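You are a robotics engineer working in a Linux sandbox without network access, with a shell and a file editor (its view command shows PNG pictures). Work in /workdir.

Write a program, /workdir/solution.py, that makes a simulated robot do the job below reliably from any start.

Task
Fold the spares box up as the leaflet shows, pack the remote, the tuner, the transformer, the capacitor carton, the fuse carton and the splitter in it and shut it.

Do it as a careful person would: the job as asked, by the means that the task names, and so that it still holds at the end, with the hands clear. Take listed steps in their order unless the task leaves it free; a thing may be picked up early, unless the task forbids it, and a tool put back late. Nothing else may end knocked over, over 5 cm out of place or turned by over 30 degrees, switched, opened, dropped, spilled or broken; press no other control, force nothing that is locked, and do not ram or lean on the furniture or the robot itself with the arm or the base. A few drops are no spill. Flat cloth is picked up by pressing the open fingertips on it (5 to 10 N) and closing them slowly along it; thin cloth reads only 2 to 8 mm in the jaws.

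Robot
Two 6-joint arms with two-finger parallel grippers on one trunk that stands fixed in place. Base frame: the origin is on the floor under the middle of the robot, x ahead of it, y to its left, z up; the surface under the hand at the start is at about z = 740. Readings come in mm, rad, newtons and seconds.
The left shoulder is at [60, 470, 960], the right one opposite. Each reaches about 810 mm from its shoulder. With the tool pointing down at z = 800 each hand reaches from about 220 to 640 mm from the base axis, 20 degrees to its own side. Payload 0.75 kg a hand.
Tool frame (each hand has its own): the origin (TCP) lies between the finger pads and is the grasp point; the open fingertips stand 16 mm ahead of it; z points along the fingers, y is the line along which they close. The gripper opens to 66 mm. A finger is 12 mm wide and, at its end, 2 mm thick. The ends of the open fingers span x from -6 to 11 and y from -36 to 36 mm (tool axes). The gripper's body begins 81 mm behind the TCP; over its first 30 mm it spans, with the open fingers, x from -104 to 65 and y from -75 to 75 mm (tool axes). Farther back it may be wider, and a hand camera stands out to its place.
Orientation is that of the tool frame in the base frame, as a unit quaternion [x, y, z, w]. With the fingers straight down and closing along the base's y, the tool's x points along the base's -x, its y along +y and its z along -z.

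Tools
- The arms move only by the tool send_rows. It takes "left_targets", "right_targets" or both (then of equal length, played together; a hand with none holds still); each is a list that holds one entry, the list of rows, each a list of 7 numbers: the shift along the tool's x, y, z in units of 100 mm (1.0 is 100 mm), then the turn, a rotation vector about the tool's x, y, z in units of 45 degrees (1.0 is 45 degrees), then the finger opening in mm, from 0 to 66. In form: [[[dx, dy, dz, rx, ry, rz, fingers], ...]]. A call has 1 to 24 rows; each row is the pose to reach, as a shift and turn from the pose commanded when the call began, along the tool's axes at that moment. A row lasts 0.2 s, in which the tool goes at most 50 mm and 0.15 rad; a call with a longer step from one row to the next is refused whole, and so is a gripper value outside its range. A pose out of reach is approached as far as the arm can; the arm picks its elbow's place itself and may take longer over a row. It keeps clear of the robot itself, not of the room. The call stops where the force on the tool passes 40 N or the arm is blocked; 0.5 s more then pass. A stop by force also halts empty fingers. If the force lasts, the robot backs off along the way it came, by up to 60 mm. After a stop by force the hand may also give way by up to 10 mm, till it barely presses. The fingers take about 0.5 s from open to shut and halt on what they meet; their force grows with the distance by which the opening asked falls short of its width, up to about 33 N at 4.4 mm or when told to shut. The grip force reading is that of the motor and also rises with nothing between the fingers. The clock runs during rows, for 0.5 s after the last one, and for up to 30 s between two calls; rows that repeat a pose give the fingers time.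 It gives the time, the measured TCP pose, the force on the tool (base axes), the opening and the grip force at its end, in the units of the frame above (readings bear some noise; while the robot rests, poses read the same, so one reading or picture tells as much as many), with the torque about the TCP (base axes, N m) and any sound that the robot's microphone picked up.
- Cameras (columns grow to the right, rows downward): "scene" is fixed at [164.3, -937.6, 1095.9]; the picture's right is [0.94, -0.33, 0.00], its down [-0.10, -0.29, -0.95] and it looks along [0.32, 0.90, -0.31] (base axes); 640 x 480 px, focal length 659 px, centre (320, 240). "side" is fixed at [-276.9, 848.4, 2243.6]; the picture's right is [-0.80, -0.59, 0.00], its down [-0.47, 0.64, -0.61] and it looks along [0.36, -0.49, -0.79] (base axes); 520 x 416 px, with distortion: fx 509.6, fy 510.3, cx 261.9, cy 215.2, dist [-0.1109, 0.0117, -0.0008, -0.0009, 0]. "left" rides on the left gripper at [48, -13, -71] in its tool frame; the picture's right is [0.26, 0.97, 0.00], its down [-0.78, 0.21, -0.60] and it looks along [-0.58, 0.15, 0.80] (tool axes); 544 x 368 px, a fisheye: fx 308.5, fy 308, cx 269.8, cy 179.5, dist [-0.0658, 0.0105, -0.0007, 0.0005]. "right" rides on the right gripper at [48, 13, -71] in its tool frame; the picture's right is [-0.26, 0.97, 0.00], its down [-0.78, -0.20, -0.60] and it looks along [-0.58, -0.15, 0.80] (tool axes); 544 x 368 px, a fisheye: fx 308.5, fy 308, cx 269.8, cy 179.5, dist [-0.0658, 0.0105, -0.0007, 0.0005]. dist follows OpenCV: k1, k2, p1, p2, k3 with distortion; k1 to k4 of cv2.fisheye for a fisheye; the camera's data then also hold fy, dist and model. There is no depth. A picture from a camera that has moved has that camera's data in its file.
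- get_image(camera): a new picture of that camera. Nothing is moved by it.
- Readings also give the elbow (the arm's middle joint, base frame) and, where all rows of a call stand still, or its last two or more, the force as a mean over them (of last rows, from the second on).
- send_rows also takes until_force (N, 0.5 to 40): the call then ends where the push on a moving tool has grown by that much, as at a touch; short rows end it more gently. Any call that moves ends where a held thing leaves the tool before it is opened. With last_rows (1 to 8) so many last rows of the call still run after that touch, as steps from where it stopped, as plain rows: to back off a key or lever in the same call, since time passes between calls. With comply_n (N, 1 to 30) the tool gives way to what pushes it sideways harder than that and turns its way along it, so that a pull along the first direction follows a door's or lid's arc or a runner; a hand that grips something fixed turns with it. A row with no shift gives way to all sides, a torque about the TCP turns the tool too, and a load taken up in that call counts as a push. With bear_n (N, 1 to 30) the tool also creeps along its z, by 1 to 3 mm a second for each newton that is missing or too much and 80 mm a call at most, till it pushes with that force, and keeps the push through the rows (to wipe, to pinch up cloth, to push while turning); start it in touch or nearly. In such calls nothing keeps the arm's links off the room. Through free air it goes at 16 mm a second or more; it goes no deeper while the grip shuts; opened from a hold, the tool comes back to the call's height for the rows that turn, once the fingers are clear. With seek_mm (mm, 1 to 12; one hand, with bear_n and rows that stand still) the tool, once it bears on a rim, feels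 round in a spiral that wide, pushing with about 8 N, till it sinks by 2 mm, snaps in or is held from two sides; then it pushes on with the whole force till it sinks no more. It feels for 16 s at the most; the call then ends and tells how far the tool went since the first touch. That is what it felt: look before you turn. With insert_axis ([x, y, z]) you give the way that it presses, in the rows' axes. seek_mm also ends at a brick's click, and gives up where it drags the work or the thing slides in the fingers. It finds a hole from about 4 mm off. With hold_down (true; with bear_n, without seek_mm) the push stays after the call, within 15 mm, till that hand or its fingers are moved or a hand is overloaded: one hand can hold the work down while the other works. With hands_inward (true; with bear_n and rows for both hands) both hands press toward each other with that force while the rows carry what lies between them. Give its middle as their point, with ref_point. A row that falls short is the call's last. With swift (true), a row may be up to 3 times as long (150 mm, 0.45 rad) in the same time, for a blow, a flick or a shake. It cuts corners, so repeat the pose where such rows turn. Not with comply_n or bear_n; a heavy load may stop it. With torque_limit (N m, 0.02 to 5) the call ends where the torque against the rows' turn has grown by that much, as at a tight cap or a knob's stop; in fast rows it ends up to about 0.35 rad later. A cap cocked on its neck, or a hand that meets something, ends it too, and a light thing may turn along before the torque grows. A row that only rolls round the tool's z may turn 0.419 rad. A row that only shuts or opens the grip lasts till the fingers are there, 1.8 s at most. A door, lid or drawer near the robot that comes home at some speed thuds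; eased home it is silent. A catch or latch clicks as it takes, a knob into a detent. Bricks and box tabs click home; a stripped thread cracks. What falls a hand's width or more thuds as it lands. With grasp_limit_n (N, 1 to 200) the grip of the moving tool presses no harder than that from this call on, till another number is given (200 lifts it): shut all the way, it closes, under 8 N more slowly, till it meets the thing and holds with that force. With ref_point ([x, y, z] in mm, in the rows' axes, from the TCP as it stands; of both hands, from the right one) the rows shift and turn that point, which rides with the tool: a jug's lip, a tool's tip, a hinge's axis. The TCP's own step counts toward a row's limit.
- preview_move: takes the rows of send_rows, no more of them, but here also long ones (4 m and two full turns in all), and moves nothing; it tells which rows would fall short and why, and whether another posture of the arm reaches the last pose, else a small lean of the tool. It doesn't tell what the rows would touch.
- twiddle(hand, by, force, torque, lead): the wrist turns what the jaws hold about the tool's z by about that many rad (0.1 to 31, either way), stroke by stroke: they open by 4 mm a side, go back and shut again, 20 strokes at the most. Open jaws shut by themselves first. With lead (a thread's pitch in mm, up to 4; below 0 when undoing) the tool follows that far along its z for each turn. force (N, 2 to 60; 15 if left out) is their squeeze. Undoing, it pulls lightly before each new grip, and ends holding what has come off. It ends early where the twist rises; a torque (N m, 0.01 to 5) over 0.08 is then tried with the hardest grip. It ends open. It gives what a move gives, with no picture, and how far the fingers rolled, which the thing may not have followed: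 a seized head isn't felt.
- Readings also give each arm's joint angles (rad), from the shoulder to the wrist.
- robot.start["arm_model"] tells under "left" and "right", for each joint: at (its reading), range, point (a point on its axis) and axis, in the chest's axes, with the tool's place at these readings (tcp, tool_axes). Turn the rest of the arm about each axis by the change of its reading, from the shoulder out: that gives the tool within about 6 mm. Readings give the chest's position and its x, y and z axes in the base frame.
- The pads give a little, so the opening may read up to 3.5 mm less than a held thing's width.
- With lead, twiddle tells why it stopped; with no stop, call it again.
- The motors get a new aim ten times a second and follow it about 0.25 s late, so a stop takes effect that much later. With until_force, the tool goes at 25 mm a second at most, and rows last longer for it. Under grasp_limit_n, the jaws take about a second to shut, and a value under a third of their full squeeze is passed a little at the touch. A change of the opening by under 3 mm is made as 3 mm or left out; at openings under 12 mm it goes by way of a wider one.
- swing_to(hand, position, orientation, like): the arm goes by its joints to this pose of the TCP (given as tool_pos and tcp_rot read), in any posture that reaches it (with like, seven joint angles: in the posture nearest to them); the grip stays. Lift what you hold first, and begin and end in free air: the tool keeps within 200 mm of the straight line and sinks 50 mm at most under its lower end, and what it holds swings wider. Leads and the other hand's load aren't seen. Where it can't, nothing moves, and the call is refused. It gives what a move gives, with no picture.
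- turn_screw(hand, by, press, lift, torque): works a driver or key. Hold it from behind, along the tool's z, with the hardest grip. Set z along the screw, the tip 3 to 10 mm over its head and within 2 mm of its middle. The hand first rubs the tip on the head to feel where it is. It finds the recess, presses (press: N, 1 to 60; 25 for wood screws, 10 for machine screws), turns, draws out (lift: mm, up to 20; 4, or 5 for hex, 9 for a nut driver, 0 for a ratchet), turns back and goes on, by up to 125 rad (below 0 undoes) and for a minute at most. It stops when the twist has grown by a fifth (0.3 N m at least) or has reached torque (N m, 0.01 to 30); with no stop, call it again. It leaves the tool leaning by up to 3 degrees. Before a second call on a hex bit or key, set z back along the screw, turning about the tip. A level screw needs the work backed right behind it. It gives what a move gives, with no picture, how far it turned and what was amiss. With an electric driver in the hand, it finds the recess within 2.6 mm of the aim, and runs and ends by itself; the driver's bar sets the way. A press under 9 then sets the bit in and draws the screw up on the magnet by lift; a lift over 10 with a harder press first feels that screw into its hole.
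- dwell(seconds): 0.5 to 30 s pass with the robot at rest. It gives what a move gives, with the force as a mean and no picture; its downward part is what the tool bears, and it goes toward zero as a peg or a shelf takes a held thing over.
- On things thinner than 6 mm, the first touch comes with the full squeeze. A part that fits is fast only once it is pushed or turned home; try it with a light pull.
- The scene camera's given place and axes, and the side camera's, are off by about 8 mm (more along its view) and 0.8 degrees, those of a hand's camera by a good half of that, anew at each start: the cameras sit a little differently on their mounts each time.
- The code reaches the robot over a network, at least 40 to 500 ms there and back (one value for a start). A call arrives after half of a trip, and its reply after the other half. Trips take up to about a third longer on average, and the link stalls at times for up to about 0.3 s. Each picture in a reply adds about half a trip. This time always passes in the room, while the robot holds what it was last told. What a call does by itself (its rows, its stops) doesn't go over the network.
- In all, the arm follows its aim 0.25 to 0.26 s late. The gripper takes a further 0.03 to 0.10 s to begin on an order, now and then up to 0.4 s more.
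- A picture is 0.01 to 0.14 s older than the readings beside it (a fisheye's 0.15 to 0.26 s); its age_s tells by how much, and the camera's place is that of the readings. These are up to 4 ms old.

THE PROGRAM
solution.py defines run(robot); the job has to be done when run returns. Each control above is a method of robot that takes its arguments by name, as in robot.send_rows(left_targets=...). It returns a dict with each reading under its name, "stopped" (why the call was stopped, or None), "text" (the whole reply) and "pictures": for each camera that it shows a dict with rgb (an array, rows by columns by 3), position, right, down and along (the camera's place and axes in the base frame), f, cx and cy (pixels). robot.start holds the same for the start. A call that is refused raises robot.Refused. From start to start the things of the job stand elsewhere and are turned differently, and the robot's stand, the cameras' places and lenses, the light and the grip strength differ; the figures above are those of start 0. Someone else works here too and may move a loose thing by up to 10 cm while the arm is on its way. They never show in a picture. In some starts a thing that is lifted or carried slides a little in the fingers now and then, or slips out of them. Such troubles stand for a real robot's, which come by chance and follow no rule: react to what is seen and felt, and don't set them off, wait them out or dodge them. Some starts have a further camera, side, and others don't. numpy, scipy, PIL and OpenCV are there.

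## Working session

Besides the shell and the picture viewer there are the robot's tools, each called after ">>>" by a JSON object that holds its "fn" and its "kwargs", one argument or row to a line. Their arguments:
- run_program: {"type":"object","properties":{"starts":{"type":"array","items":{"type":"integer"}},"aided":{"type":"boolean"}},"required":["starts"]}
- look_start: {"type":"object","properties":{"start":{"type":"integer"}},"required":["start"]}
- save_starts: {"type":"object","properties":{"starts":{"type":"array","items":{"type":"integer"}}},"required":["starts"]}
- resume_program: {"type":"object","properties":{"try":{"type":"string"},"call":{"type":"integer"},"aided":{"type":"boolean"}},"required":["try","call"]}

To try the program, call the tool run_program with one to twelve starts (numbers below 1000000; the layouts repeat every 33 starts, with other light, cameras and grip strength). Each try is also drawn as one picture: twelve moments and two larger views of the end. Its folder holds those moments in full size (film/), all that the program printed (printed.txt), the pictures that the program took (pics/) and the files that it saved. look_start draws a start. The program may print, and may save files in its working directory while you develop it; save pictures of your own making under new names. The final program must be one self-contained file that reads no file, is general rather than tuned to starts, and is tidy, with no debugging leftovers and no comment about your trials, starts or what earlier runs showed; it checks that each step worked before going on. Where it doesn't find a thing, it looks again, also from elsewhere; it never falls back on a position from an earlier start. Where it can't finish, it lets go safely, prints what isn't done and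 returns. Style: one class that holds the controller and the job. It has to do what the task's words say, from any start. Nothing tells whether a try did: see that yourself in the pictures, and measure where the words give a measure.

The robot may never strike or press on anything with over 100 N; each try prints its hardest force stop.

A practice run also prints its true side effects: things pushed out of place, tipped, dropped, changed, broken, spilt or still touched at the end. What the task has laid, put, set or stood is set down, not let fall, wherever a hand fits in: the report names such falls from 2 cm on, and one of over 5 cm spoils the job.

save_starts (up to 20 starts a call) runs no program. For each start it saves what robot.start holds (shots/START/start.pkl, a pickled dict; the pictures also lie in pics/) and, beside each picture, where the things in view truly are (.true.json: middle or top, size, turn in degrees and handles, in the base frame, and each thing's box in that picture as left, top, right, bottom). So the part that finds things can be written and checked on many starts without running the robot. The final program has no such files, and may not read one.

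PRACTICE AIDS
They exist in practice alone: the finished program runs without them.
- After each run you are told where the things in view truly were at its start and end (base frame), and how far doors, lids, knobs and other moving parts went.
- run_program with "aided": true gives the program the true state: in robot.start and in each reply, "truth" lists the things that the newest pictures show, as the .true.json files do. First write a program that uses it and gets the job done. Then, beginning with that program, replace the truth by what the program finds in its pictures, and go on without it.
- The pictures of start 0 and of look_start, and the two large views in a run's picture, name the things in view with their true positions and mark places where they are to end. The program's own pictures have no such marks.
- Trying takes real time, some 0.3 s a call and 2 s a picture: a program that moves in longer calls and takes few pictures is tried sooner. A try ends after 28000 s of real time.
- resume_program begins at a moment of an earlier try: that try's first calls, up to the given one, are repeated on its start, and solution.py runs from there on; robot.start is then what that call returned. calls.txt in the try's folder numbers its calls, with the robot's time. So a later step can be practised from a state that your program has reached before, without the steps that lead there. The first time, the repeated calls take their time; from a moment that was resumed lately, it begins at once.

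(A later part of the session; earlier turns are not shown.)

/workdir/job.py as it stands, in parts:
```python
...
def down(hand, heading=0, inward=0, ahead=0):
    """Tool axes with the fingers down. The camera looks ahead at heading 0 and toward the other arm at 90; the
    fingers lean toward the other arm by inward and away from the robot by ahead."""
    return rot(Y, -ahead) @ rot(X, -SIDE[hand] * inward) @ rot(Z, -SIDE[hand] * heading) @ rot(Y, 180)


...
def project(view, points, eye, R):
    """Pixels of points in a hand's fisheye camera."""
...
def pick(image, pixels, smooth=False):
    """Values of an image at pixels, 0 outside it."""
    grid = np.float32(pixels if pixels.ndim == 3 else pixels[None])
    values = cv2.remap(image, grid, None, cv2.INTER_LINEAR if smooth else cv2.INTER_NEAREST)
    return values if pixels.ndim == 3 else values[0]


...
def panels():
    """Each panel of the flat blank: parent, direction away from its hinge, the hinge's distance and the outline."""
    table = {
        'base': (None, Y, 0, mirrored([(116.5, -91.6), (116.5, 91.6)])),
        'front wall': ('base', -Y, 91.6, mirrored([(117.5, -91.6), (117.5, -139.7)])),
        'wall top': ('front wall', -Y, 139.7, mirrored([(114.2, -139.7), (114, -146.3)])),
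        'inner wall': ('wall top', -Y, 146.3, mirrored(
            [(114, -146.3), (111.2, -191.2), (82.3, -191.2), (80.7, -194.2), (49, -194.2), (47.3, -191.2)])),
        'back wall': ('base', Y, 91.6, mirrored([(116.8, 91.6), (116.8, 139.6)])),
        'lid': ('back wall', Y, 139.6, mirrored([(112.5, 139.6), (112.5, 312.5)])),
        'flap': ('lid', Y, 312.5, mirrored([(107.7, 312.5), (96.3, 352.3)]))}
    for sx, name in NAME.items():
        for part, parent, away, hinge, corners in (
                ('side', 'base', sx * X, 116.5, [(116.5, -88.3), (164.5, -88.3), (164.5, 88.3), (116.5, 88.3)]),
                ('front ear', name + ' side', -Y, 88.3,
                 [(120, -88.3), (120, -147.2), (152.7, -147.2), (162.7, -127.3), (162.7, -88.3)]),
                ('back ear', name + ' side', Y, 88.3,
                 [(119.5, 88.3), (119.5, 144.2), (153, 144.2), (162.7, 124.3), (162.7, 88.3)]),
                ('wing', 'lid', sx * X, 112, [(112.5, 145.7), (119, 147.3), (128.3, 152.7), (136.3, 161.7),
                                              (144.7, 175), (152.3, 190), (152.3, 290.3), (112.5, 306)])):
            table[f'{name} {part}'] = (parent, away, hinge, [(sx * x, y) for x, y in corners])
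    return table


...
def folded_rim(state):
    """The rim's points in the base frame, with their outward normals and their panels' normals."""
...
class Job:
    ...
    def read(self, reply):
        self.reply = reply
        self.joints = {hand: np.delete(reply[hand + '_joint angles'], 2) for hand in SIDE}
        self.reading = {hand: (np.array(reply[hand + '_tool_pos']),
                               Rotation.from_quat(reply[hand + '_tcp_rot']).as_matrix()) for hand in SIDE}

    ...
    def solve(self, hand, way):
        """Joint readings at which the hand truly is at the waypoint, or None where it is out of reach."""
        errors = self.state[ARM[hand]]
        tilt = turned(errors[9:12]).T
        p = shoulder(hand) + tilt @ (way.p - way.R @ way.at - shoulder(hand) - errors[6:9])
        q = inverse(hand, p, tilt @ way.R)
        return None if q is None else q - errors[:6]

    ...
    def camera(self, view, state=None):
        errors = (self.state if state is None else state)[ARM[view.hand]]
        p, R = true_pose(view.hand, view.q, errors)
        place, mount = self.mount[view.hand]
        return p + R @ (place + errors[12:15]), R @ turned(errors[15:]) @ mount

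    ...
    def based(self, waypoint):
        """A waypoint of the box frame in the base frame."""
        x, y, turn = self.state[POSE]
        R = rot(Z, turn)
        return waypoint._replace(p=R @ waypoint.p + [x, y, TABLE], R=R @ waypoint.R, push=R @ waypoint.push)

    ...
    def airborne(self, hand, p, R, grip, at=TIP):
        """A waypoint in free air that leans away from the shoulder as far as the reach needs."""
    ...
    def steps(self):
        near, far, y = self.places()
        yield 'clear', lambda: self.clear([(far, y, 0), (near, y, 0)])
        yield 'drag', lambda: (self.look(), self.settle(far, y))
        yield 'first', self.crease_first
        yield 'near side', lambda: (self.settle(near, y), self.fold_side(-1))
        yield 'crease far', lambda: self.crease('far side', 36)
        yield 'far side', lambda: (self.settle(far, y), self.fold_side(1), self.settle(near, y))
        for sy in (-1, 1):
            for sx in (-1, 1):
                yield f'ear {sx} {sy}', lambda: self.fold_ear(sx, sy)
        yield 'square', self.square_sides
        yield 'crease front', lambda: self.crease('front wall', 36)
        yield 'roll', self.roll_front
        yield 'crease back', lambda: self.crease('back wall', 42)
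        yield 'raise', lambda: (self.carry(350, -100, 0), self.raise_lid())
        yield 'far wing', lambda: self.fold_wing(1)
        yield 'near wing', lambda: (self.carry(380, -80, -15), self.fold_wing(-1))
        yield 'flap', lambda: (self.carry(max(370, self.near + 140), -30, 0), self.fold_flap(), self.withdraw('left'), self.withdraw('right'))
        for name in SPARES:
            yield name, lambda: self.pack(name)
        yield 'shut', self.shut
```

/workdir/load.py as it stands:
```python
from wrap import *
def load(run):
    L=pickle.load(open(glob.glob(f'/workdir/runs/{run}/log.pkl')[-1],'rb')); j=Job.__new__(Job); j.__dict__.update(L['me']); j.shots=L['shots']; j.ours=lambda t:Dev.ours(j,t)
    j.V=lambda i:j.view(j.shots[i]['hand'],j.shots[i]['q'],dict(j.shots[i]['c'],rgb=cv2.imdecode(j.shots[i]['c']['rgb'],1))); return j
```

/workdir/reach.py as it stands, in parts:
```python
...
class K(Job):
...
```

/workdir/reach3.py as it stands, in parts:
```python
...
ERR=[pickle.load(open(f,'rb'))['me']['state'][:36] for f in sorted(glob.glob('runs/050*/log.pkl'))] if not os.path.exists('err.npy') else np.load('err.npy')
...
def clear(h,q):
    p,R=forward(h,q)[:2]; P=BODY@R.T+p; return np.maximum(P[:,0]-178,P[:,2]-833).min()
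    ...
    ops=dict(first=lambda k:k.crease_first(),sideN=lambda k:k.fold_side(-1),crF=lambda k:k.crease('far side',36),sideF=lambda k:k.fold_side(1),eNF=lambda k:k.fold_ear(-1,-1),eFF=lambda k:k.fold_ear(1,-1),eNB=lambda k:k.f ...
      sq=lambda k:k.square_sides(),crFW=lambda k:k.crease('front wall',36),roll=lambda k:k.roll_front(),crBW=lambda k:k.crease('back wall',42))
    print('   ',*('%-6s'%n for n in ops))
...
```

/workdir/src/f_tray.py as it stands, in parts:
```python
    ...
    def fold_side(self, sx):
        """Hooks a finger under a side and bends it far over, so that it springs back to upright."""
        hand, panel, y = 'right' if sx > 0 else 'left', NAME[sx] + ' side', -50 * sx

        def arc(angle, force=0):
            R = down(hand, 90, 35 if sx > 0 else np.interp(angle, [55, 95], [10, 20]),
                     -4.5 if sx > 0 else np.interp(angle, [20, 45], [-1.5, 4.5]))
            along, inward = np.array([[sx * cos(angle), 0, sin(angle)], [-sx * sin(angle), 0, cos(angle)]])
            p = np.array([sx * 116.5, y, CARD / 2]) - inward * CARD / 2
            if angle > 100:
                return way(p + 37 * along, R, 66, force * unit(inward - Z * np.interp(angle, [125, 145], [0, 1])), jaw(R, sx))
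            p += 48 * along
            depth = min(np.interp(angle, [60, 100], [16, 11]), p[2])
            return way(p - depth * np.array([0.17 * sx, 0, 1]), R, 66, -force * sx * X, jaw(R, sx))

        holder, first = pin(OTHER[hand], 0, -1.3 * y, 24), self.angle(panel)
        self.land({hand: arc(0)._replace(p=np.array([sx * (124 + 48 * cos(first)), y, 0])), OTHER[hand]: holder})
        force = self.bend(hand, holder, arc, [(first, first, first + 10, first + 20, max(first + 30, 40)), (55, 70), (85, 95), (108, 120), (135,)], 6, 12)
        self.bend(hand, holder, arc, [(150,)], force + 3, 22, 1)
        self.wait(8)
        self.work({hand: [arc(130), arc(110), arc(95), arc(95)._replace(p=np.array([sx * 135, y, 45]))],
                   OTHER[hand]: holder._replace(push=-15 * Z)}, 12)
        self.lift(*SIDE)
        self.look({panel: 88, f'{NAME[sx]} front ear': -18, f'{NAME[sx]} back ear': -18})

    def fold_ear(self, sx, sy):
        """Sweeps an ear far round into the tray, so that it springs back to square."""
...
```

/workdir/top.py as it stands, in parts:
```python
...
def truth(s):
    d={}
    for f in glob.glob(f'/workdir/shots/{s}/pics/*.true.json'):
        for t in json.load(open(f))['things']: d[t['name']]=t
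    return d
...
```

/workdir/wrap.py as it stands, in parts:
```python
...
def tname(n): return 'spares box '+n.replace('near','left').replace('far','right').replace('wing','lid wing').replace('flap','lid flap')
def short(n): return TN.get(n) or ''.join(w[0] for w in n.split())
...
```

```bash
cd /workdir && python - <<'EOF'
s=open('src/f_tray.py').read()
s=s.replace("depth = min(np.interp(angle, [60, 100], [16, 11]), p[2])","depth = min(np.interp(angle, [60, 100], [16, 11]), p[2] - floor)")
s=s.replace("NAME[sx] + ' side', -50 * sx\n","NAME[sx] + ' side', -50 * sx\n        floor = 2 if sx > 0 else 4\n")
s=s.replace("np.array([sx * (124 + 48 * cos(first)), y, 0])","np.array([sx * (123 + 48 * cos(first)), y, floor])")
open('src/f_tray.py','w').write(s)
EOF
./build; cat > t_r.py <<'EOF'
from reach3 import *
A={'near side':88,'far side':17,'back wall':12,'far back ear':-41,'far front ear':-41,'near back ear':-20,'near front ear':-20}
def det(op,x,y,t,i):
    k=K(); k.state[:36]=ERR[i]; k.state[POSE]=x,y,t
    for a,v in A.items(): k.state[HINGE[a]]=v
    try: op(k)
    except RuntimeError as e: return str(e)[4:],len(k.Q)
    Q=[(clear(h,q),h,(w.p-[x,y,740]).round(),n) for n,(h,q,w) in enumerate(k.Q)]
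    return min(Q,key=lambda a:a[0])
for i in range(0,12,2):
    print(det(lambda k:k.fold_ear(1,1),402,-67,-4,i),det(lambda k:k.fold_ear(1,1),402,-45,0,i),det(lambda k:k.fold_side(-1),395,-55,0,i),det(lambda k:k.fold_ear(-1,-1),395,-55,0,i))
EOF
python t_r.py
```

```text
('left hand cannot reach [590.  -2. 798.]', 2) (np.float64(130.98289596297235), 'right', array([-25., -70.,  90.]), 1) (np.float64(24.509940354289796), 'left', array([-142.,   50.,   24.]), 20) (np.float64(20.731429930581555), 'right', array([-153., -121.,   14.]), 6)
('left hand cannot reach [590.  -2. 830.]', 0) (np.float64(122.28282647655135), 'right', array([-25., -70.,  90.]), 1) (np.float64(24.00151714674604), 'left', array([-142.,   50.,   24.]), 20) (np.float64(13.711206778066412), 'right', array([-153., -121.,   14.]), 6)
('left hand cannot reach [590.  -2. 798.]', 2) (np.float64(130.00701408335857), 'right', array([-25., -70.,  90.]), 1) (np.float64(24.14593937410686), 'left', array([-142.,   50.,   24.]), 20) (np.float64(20.3389325970237), 'right', array([-153., -121.,   14.]), 6)
('left hand cannot reach [590.  -2. 830.]', 0) (np.float64(117.06150576172638), 'right', array([-25., -70.,   3.]), 7) (np.float64(26.435781378699915), 'left', array([-142.,   50.,   24.]), 20) (np.float64(10.303081369911865), 'right', array([-153., -121.,   14.]), 6)
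('left hand cannot reach [590.  -2. 830.]', 0) (np.float64(117.62643958695713), 'right', array([-25., -70.,   3.]), 7) (np.float64(26.924109059374246), 'left', array([-142.,   50.,   24.]), 20) (np.float64(13.078886606434594), 'right', array([-153., -121.,   14.]), 6)
('left hand cannot reach [590.  -2. 767.]', 4) (np.float64(127.80460327414738), 'right', array([-25., -70.,  90.]), 1) (np.float64(22.283941864836606), 'left', array([-142.,   50.,   24.]), 20) (np.float64(17.701864634138985), 'right', array([-153., -121.,   14.]), 6)
```

```bash
cd /workdir && for r in 1 2 12 15 18 30 31; do echo "== $r"; ./lq 050_start$r | grep -B9 -E "LOOK (near|far) side.*\*" | grep -E " \. (135|150)|LOOK" | cut -c1-110 | awk '{printf "%s | ", $0} /LOOK/{print ""}' | sed -E 's/[0-9]+ \. //g; s/err \[[^]]*\]//'; ./ls_ 050_start$r | grep -E "LOOK (square|ear)" | sed -E 's/.*\] //' | tr '\n' ';'; echo; done; ./lq 050_start18 | grep -B16 -E "LOOK far side.*\*"| cut -c1-110
```

```text
== 1
135 -1.7 4.5 | 150 2.7 10.2 | 150 1.6 11.9 | 150 0.6 12.5 | 160 LOOK near side 0.88 (409,-63,-2)  *ns=87/86 *nfe=-13/-14 *nbe=-13/-12 | 
150 3.9 12.1 | 150 2.3 14.6 | 150 1.8 16.4 | 150 0.6 17.0 | 198 LOOK far side 0.85 (404,-61,-3)  *fs=87/85 *ffe=-12/-13 *fbe=-12/-13 | 
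*nfe=85/88;*ffe=84/87;*nbe=87/90;*fbe=91/89;*ns=88/88 *fs=87/85;
== 2
150 2.9 15.3 | 150 1.9 17.3 | 150 2.4 19.8 | 150 2.2 22.0 | 199 LOOK near side 0.91 (414,-59,1)  *ns=86/85 *nfe=-10/-10 *nbe=-10/-11 | 
150 6.0 13.6 | 150 3.2 16.9 | 150 1.9 18.9 | 150 0.5 19.4 | 259 LOOK far side 0.88 (407,-58,-1)  *fs=88/85 *ffe=-14/-15 *fbe=-14/-14 | 
*nfe=87/89;*ffe=87/84;*nbe=88/90;*fbe=92/90;*ns=87/86 *fs=88/86;
== 12
150 3.2 11.5 | 150 3.1 14.7 | 150 2.2 17.1 | 150 0.7 17.8 | 161 LOOK near side 0.93 (410,-68,-5)  *ns=88/86 *nfe=-16/-16 *nbe=-16/-15 | 
135 -2.5 4.9 | 150 4.0 11.9 | 150 1.9 13.9 | 150 0.2 14.1 | 198 LOOK far side 0.87 (407,-66,-5)  *fs=87/85 *ffe=-14/-14 *fbe=-14/-12 | 
*nfe=85/89;*ffe=84/86;nfe=85/89 *nbe=87/90;nfe=85/89 *fbe=90/90;*ns=88/88 nfe=85/89 *fs=88/86;
== 15
135 -2.5 5.9 | 150 2.0 11.0 | 150 0.5 11.5 | 178 LOOK near side 0.88 (407,-58,-2)  *ns=89/87 *nfe=-20/-21 *nbe=-20/-20 | 
135 1.5 6.3 | 150 5.5 15.0 | 150 2.2 17.3 | 150 0.4 17.7 | 214 LOOK far side 0.75 (406,-59,-3)  *fs=93/90 *ffe=-36/-36 *fbe=-37/-36 | 
ns=81/85 *nfe=87/88;*ffe=87/86;*nbe=88/90;
== 18
150 6.0 17.4 | 150 3.9 21.5 | 150 2.1 22.0 | 150 1.1 22.0 | 135 LOOK near side 0.90 (393,-52,-5)  *ns=87/85 *nfe=-13/-13 *nbe=-13/-12 | 
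135 3.1 11.6 | 135 -0.1 11.5 | 150 3.6 18.2 | 150 0.6 18.9 | 185 LOOK far side 0.80 (395,-60,-4)  *fs=93/91 *ffe=-37/-36 *fbe=-37/-37 | 
*nfe=87/87;*ffe=86/87;*nbe=89/91;
== 30
150 4.9 12.9 | 150 2.6 15.6 | 150 2.0 17.6 | 150 1.6 19.3 | 171 LOOK near side 0.82 (399,-58,1)  *ns=86/85 *nfe=-10/-12 *nbe=-10/-9 | 
135 -0.8 7.1 | 150 5.5 15.8 | 150 2.0 17.9 | 150 0.8 18.8 | 241 LOOK far side 0.86 (383,-53,0)  *fs=89/87 *ffe=-23/-23 *fbe=-23/-23 | 
*nfe=84/89;nfe=84/89 *ffe=85/87;nfe=84/89 *nbe=89/90;nfe=84/89 *fbe=90/90;*ns=86/85 nfe=84/88 *fs=90/87;
== 31
135 -2.3 5.7 | 150 2.2 11.0 | 150 0.7 11.7 | 129 LOOK near side 0.86 (412,-56,-4)  *ns=87/85 *nfe=-14/-14 *nbe=-14/-14 | 
150 6.0 15.5 | 150 3.2 18.8 | 150 1.8 20.7 | 150 0.4 21.1 | 177 LOOK far side 0.78 (407,-53,-4)  *fs=94/93 *ffe=-39/-39 *fbe=-41/-40 | 
*nfe=85/89;nfe=85/89 *ffe=87/86;nfe=85/89 *nbe=88/91;
170 . 70 -3.1 5.2
171 m r (110,-52,36) e(-1,-2,-2) g66 l (-1,66,3) e(0,-1,0) g0
171 . 95 -0.4 5.0
172 m r (100,-52,34) e(1,-2,0) g66 l (0,68,2) e(0,-1,-1) g0
172 . 120 1.0 5.4
173 m r (95,-53,32) e(4,-3,4) g66 l (1,67,2) e(0,-1,-1) g0
173 . 135 5.1 9.3
174 m r (93,-52,31) e(2,-2,3) g66 l (0,67,2) e(0,-1,-1) g0
174 . 135 3.1 11.6
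175 m r (91,-53,29) e(-1,-3,1) g66 l (1,67,3) e(1,-1,0) g0
175 . 135 -0.1 11.5
176 m r (89,-53,24) e(4,-3,3) g66 l (0,68,2) e(1,-1,-1) g0
176 . 150 3.6 18.2
177 m r (87,-53,21) e(2,-3,0) g66 l (0,67,2) e(0,-1,-1) g0
177 . 150 0.6 18.9
179 m r (133,-52,46) e(-2,-2,1) g66 l (1,67,3) e(1,2,1) g0
185 LOOK far side 0.80 (395,-60,-4) err [0.5 0.4 -0.5] *fs=93/91 *ffe=-37/-36 *fbe=-37/-37
```

```bash
cd /workdir && cat > t_vis.py <<'EOF'
from load import *
from reach3 import clear
j=load('050_start12'); v0={s['hand']:j.V(i) for i,s in enumerate(j.shots[:20])}
names=list(PANELS)
def vis(ang,pose,x,yl,yr,z,head,lean,ahead=0):
    j.state[39:]=0; j.state[POSE]=pose
    for k,a in ang.items(): j.state[HINGE[k]]=a
    o={}; m=9
    for hand,y in (('left',yl),('right',yr)):
        w=j.airborne(hand,*j.based(way((x,y,z),down(hand,head,lean,ahead),66))[:3]); q=j.solve(hand,w); m=min(m,q[4])
        v=v0[hand]._replace(q=q); px=project(v,folded_rim(j.state)[0],*j.camera(v)); o[hand]=pick(v.kind,px)!=UNSEEN
    return ' '.join('%s %d/%d'%(short(n),*(10*o[h][RIM_PANEL==names.index(n)].mean() for h in SIDE)) for n in ('near side','far side','near front ear','near back ear','far front ear','far back ear','inner wall','near wing','far wing','flap'))+' q4 %.1f'%m
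A={'near side':14}; B={'near side':88,'far side':88,**{n:90 for n in names if 'ear' in n.split()},'front wall':90,'wall top':80,'inner wall':100,'back wall':41,'near wing':88,'far wing':88,'flap':60}
for ang,pose in ((A,(392,-55,0)),(B,(370,-60,0))):
  for a in [(0,190,-190,225,90,8),(-25,190,-190,225,90,8),(-25,190,-190,260,90,8),(-25,150,-150,260,90,0),(-25,230,-150,260,90,0),(-25,260,-190,260,90,0),(-25,230,-190,290,90,0),(-25,230,-150,260,90,-10)]:
    print(a,vis(ang,pose,*a))
EOF
python t_vis.py
```

```text
(0, 190, -190, 225, 90, 8) ns 2/3 fs 8/8 nfe 3/10 nbe 10/4 ffe 10/10 fbe 10/10 iW 10/7 nw 1/10 fw 5/10 flap 0/10 q4 1.3
(-25, 190, -190, 225, 90, 8) ns 4/5 fs 8/7 nfe 6/10 nbe 10/7 ffe 10/10 fbe 10/10 iW 10/8 nw 1/10 fw 6/10 flap 0/10 q4 1.3
(-25, 190, -190, 260, 90, 8) ns 5/6 fs 8/8 nfe 6/10 nbe 10/6 ffe 10/10 fbe 10/10 iW 10/7 nw 1/10 fw 6/10 flap 0/10 q4 1.4
(-25, 150, -150, 260, 90, 0) ns 5/5 fs 8/8 nfe 6/10 nbe 10/6 ffe 10/10 fbe 10/10 iW 10/7 nw 1/10 fw 5/10 flap 0/10 q4 1.5
(-25, 230, -150, 260, 90, 0) ns 4/5 fs 8/8 nfe 10/10 nbe 3/6 ffe 10/10 fbe 6/10 iW 10/7 nw 5/10 fw 10/10 flap 0/10 q4 1.5
(-25, 260, -190, 260, 90, 0) ns 5/4 fs 9/7 nfe 10/10 nbe 0/9 ffe 10/10 fbe 6/10 iW 10/10 nw 6/10 fw 10/10 flap 1/10 q4 1.4
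(-25, 230, -190, 290, 90, 0) ns 5/6 fs 9/8 nfe 10/10 nbe 5/9 ffe 10/10 fbe 8/10 iW 10/10 nw 5/10 fw 10/10 flap 0/10 q4 1.6
(-25, 230, -150, 260, 90, -10) ns 6/4 fs 10/6 nfe 10/8 nbe 0/8 ffe 10/8 fbe 6/10 iW 10/10 nw 5/10 fw 9/10 flap 2/10 q4 1.6
(0, 190, -190, 225, 90, 8) ns 3/3 fs 10/10 nfe 10/9 nbe 8/10 ffe 10/10 fbe 10/10 iW 10/9 nw 5/10 fw 10/10 flap 1/10 q4 1.3
(-25, 190, -190, 225, 90, 8) ns 5/6 fs 8/8 nfe 10/9 nbe 9/10 ffe 10/10 fbe 8/10 iW 10/9 nw 6/10 fw 10/10 flap 2/10 q4 1.2
(-25, 190, -190, 260, 90, 8) ns 6/8 fs 10/9 nfe 10/10 nbe 10/10 ffe 10/10 fbe 10/10 iW 10/10 nw 5/10 fw 10/10 flap 2/10 q4 1.4
(-25, 150, -150, 260, 90, 0) ns 6/6 fs 9/8 nfe 10/10 nbe 10/10 ffe 10/10 fbe 10/10 iW 10/10 nw 4/10 fw 9/10 flap 0/10 q4 1.5
(-25, 230, -150, 260, 90, 0) ns 7/6 fs 10/8 nfe 10/10 nbe 6/10 ffe 10/10 fbe 10/10 iW 10/10 nw 5/10 fw 7/10 flap 7/10 q4 1.4
(-25, 260, -190, 260, 90, 0) ns 9/6 fs 10/8 nfe 10/7 nbe 8/10 ffe 10/8 fbe 10/10 iW 10/8 nw 3/10 fw 5/10 flap 10/10 q4 1.4
(-25, 230, -190, 290, 90, 0) ns 8/8 fs 10/10 nfe 10/9 nbe 7/10 ffe 10/10 fbe 10/10 iW 10/9 nw 6/10 fw 8/10 flap 7/10 q4 1.5
(-25, 230, -150, 260, 90, -10) ns 10/5 fs 10/8 nfe 10/6 nbe 10/10 ffe 10/7 fbe 10/10 iW 10/8 nw 3/10 fw 5/7 flap 10/1 q4 1.6
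```

```bash
cd /workdir && cat > t_scan.py <<'EOF'
from load import *
names=list(PANELS)
EXP={'first':{'near side':14},'near side':{'near side':88,'near front ear':-18,'near back ear':-18},'crease far':{'far side':15},'far side':{'far side':88,'far front ear':-18,'far back ear':-18},
 'crease front':{'front wall':15},'roll':{'front wall':90,'wall top':80,'inner wall':100},'crease back':{'back wall':14},'raise':{'back wall':41},'far wing':{'far wing':86},'near wing':{'near wing':86},'flap':{'flap':60},'shut':{'back wall':89,'lid':92,'flap':90}}
for sx in (-1,1):
    for sy in (-1,1): EXP[f'ear {sx} {sy}']={f"{NAME[sx]} {'back' if sy>0 else 'front'} ear":88}
def sharp(v):
    g=np.log(cv2.GaussianBlur(v.rgb[...,0],(0,0),0.8)+8); m=np.hypot(cv2.Sobel(g,-1,1,0),cv2.Sobel(g,-1,0,1))/8
    m[v.kind==UNSEEN]=0
    return cv2.GaussianBlur(cv2.dilate(np.minimum(m,0.06),np.ones((3,3))),(0,0),1.0)/0.06
def scores(j,views,sh,moved):
    P=folded_rim(j.state)[0]; S=0; E=[]
    for v,e in zip(views,sh):
        px=project(v,P,*j.camera(v)); cov=np.zeros_like(v.kind)
        for p in range(len(PANELS)): cv2.fillPoly(cov,[np.int32(px[RIM_PANEL==p]*4)],1,shift=2)
        S+=((cov>0)&(v.kind==MAT)).sum()+((cov==0)&(v.kind==CARDBOARD)).sum()
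        seen=pick(v.kind,px[moved])!=UNSEEN; E.append((pick(e,px[moved],True)-0.45)[seen])
    return S,np.concatenate(E).sum()
def scan(j,shots,before,pose,exp,truth):
    views=[j.V(i) for i in shots]; sh=list(map(sharp,views))
    a=before.copy(); a[POSE]=pose; b=a.copy()
    for n,v in exp.items(): b[HINGE[n]]=v
    n=list(exp)[0]; mv=np.linalg.norm(folded_rim(a)[0]-folded_rim(b)[0],axis=1)>8
    span=abs(b-a).max(); T=np.arange(-6,span+16,3)/span; R=[]
    for t in T: j.state=a+(b-a)*t; R.append(scores(j,views,sh,mv))
    R=np.array(R); k=HINGE[max(exp,key=lambda n:abs(b-a)[HINGE[n]])]; A=a[k]+(b-a)[k]*T
    return A,R,truth.get(tname(list(HINGE)[k-39]),{}).get('now',np.nan),T
if __name__=='__main__':
  out=[]
  for run in sys.argv[1:]:
    j=load(run); L=[i for i,s in enumerate(j.shots) if 'after' in s]
    for p,i in zip(L,L[1:]):
        s=j.shots[i]; tag=s['tag']
        last=[k for k in L if j.shots[k]['tag']==tag]
        if tag not in EXP: continue
        pre=s['state']; post=s['after']; n=list(EXP[tag])[0]
        if abs(post[HINGE[n]]-j.shots[p]['after'][HINGE[n]])<4: continue
        b=j.shots[p]['after']
        out.append((run,tag,'ok',*scan(j,(i-1,i),b,post[POSE],EXP[tag],s['all'])))
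        out.append((run,tag,'no',*scan(j,(p-1,p),b,b[POSE],EXP[tag],j.shots[p]['all'])))
  pickle.dump(out,open('scan.pkl','wb'))
EOF
time python t_scan.py 047_start0 047_start2 048_start0 049_start0 050_start{1,2,12,15,18,30,31}; cat > t_scan2.py <<'EOF'
import pickle,numpy as np,collections,sys
out=pickle.load(open('scan.pkl','rb'))
for w in eval(sys.argv[1]):
  D=collections.defaultdict(list)
  for run,tag,k,A,R,true,T in out:
    D[tag[:9],k].append(A[np.argmax(-R[:,0]*w[0]+R[:,1]*w[1]-w[2]*abs(T-1))]-true)
  print(w)
  for t in dict.fromkeys(k[0] for k in D): print('  %-10s'%t,*('%d'%x if x==x else '?' for x in D[t,'ok']),'|',*('%d'%x if x==x else '?' for x in D[t,'no']))
EOF
python t_scan2.py "[(1,0,0),(0,1,0),(1,40,60)]"
```

```text
(1, 0, 0)
  first      9 6 5 7 11 7 8 5 11 | 5 3 2 3 2 3 3 5 6
  near side  7 -4 1 0 -2 -2 -1 -1 0 | 7 6 5 3 10 6 6 3 10
  far side   -5 0 -2 -2 -2 -3 -2 -2 -1 | 2 6 4 3 11 4 4 10 8
  crease fa  4 2 2 11 5 5 6 6 | 2 0 2 3 2 2 3 6
  ear 1 -1   1 -7 -8 -7 -9 -7 -12 -19 | 0 2 2 0 -1 -1 2 -1
  ear -1 1   -45 -48 -45 -46 -47 -47 -50 -49 | 0 0 0 0 2 0 1 -1
  ear 1 1    -45 -45 -43 -43 -49 | 0 0 3 0 3
  crease fr  2 2 0 2 0 | 0 0 0 0 0
  roll       -6 37 -5 -9 -4 | -1 0 0 0 0
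  crease ba  0 0 1 1 | 0 -1 0 0
  raise      0 4 3 1 | 0 0 3 0
  far wing   4 7 3 1 | 2 2 2 2
  near wing  -5 0 0 -5 | 5 3 4 4
  flap       43 -14 -21 -18 -1 | 46 45 46 45 31
  shut       -1 -12 -7 -4 | 0 -4 -3 -1
  ear -1 -1  0 -4 -11 -12 -9 -5 -14 | 0 0 0 -1 0 0 0
(0, 1, 0)
  first      6 -2 -3 4 -3 1 -3 -3 0 | 0 0 2 3 2 0 0 0 0
  near side  1 1 16 15 0 0 4 16 14 | -1 -2 -3 0 -4 0 -5 -2 -1
  far side   -8 0 0 0 0 -3 -2 -2 -1 | 5 6 -4 6 8 10 10 13 11
  crease fa  4 8 2 8 8 5 6 6 | 2 3 5 9 5 5 0 6
  ear 1 -1   1 1 3 1 2 1 2 4 | 0 0 0 2 1 -1 2 -1
  ear -1 1   0 0 0 -4 0 0 -2 1 | 3 0 2 3 2 3 4 -1
  ear 1 1    0 0 -1 -1 -1 | 3 3 3 2 0
  crease fr  0 0 0 0 0 | 3 2 3 2 3
  roll       -9 16 0 -12 1 | 103 102 101 99 101
  crease ba  0 6 4 7 | 2 1 5 2
  raise      0 4 0 1 | 0 6 0 6
  far wing   7 7 3 4 | 2 2 2 2
  near wing  -2 0 0 0 | 8 6 7 4
  flap       1 0 5 2 4 | 82 6 79 72 73
  shut       1 56 -10 -4 | 0 -4 -3 -1
  ear -1 -1  0 1 0 2 2 0 3 | 2 3 5 1 0 2 0
(1, 40, 60)
  first      6 3 2 7 5 4 0 0 2 | 2 3 2 3 2 3 3 5 6
  near side  1 -1 1 0 -2 -2 1 1 2 | 7 3 5 3 7 3 0 0 1
  far side   -5 0 -2 -2 -2 -3 -2 -2 -1 | 2 6 4 6 11 4 7 10 11
  crease fa  4 2 2 8 5 5 3 6 | 2 0 2 6 2 2 3 6
  ear 1 -1   1 1 3 1 2 1 2 4 | 0 2 0 2 -1 -1 2 -1
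  ear -1 1   0 0 0 -4 0 0 -2 1 | 0 0 2 3 2 3 4 -1
  ear 1 1    0 0 -1 -1 -1 | 3 3 3 2 3
  crease fr  0 0 0 0 0 | 0 2 0 2 3
  roll       -9 19 0 -12 -10 | -1 0 0 0 0
  crease ba  0 3 4 4 | 0 1 2 2
  raise      0 4 3 1 | 0 0 0 0
  far wing   7 7 3 1 | 2 2 2 2
  near wing  -5 0 0 -2 | 5 3 4 4
  flap       43 0 2 -12 -1 | 52 48 73 66 64
  shut       1 -12 -7 -4 | 0 -4 -3 -1
  ear -1 -1  0 1 0 2 2 0 3 | 0 0 2 1 0 2 0
real	0m38.105s
user	0m36.902s
sys	0m1.273s
```

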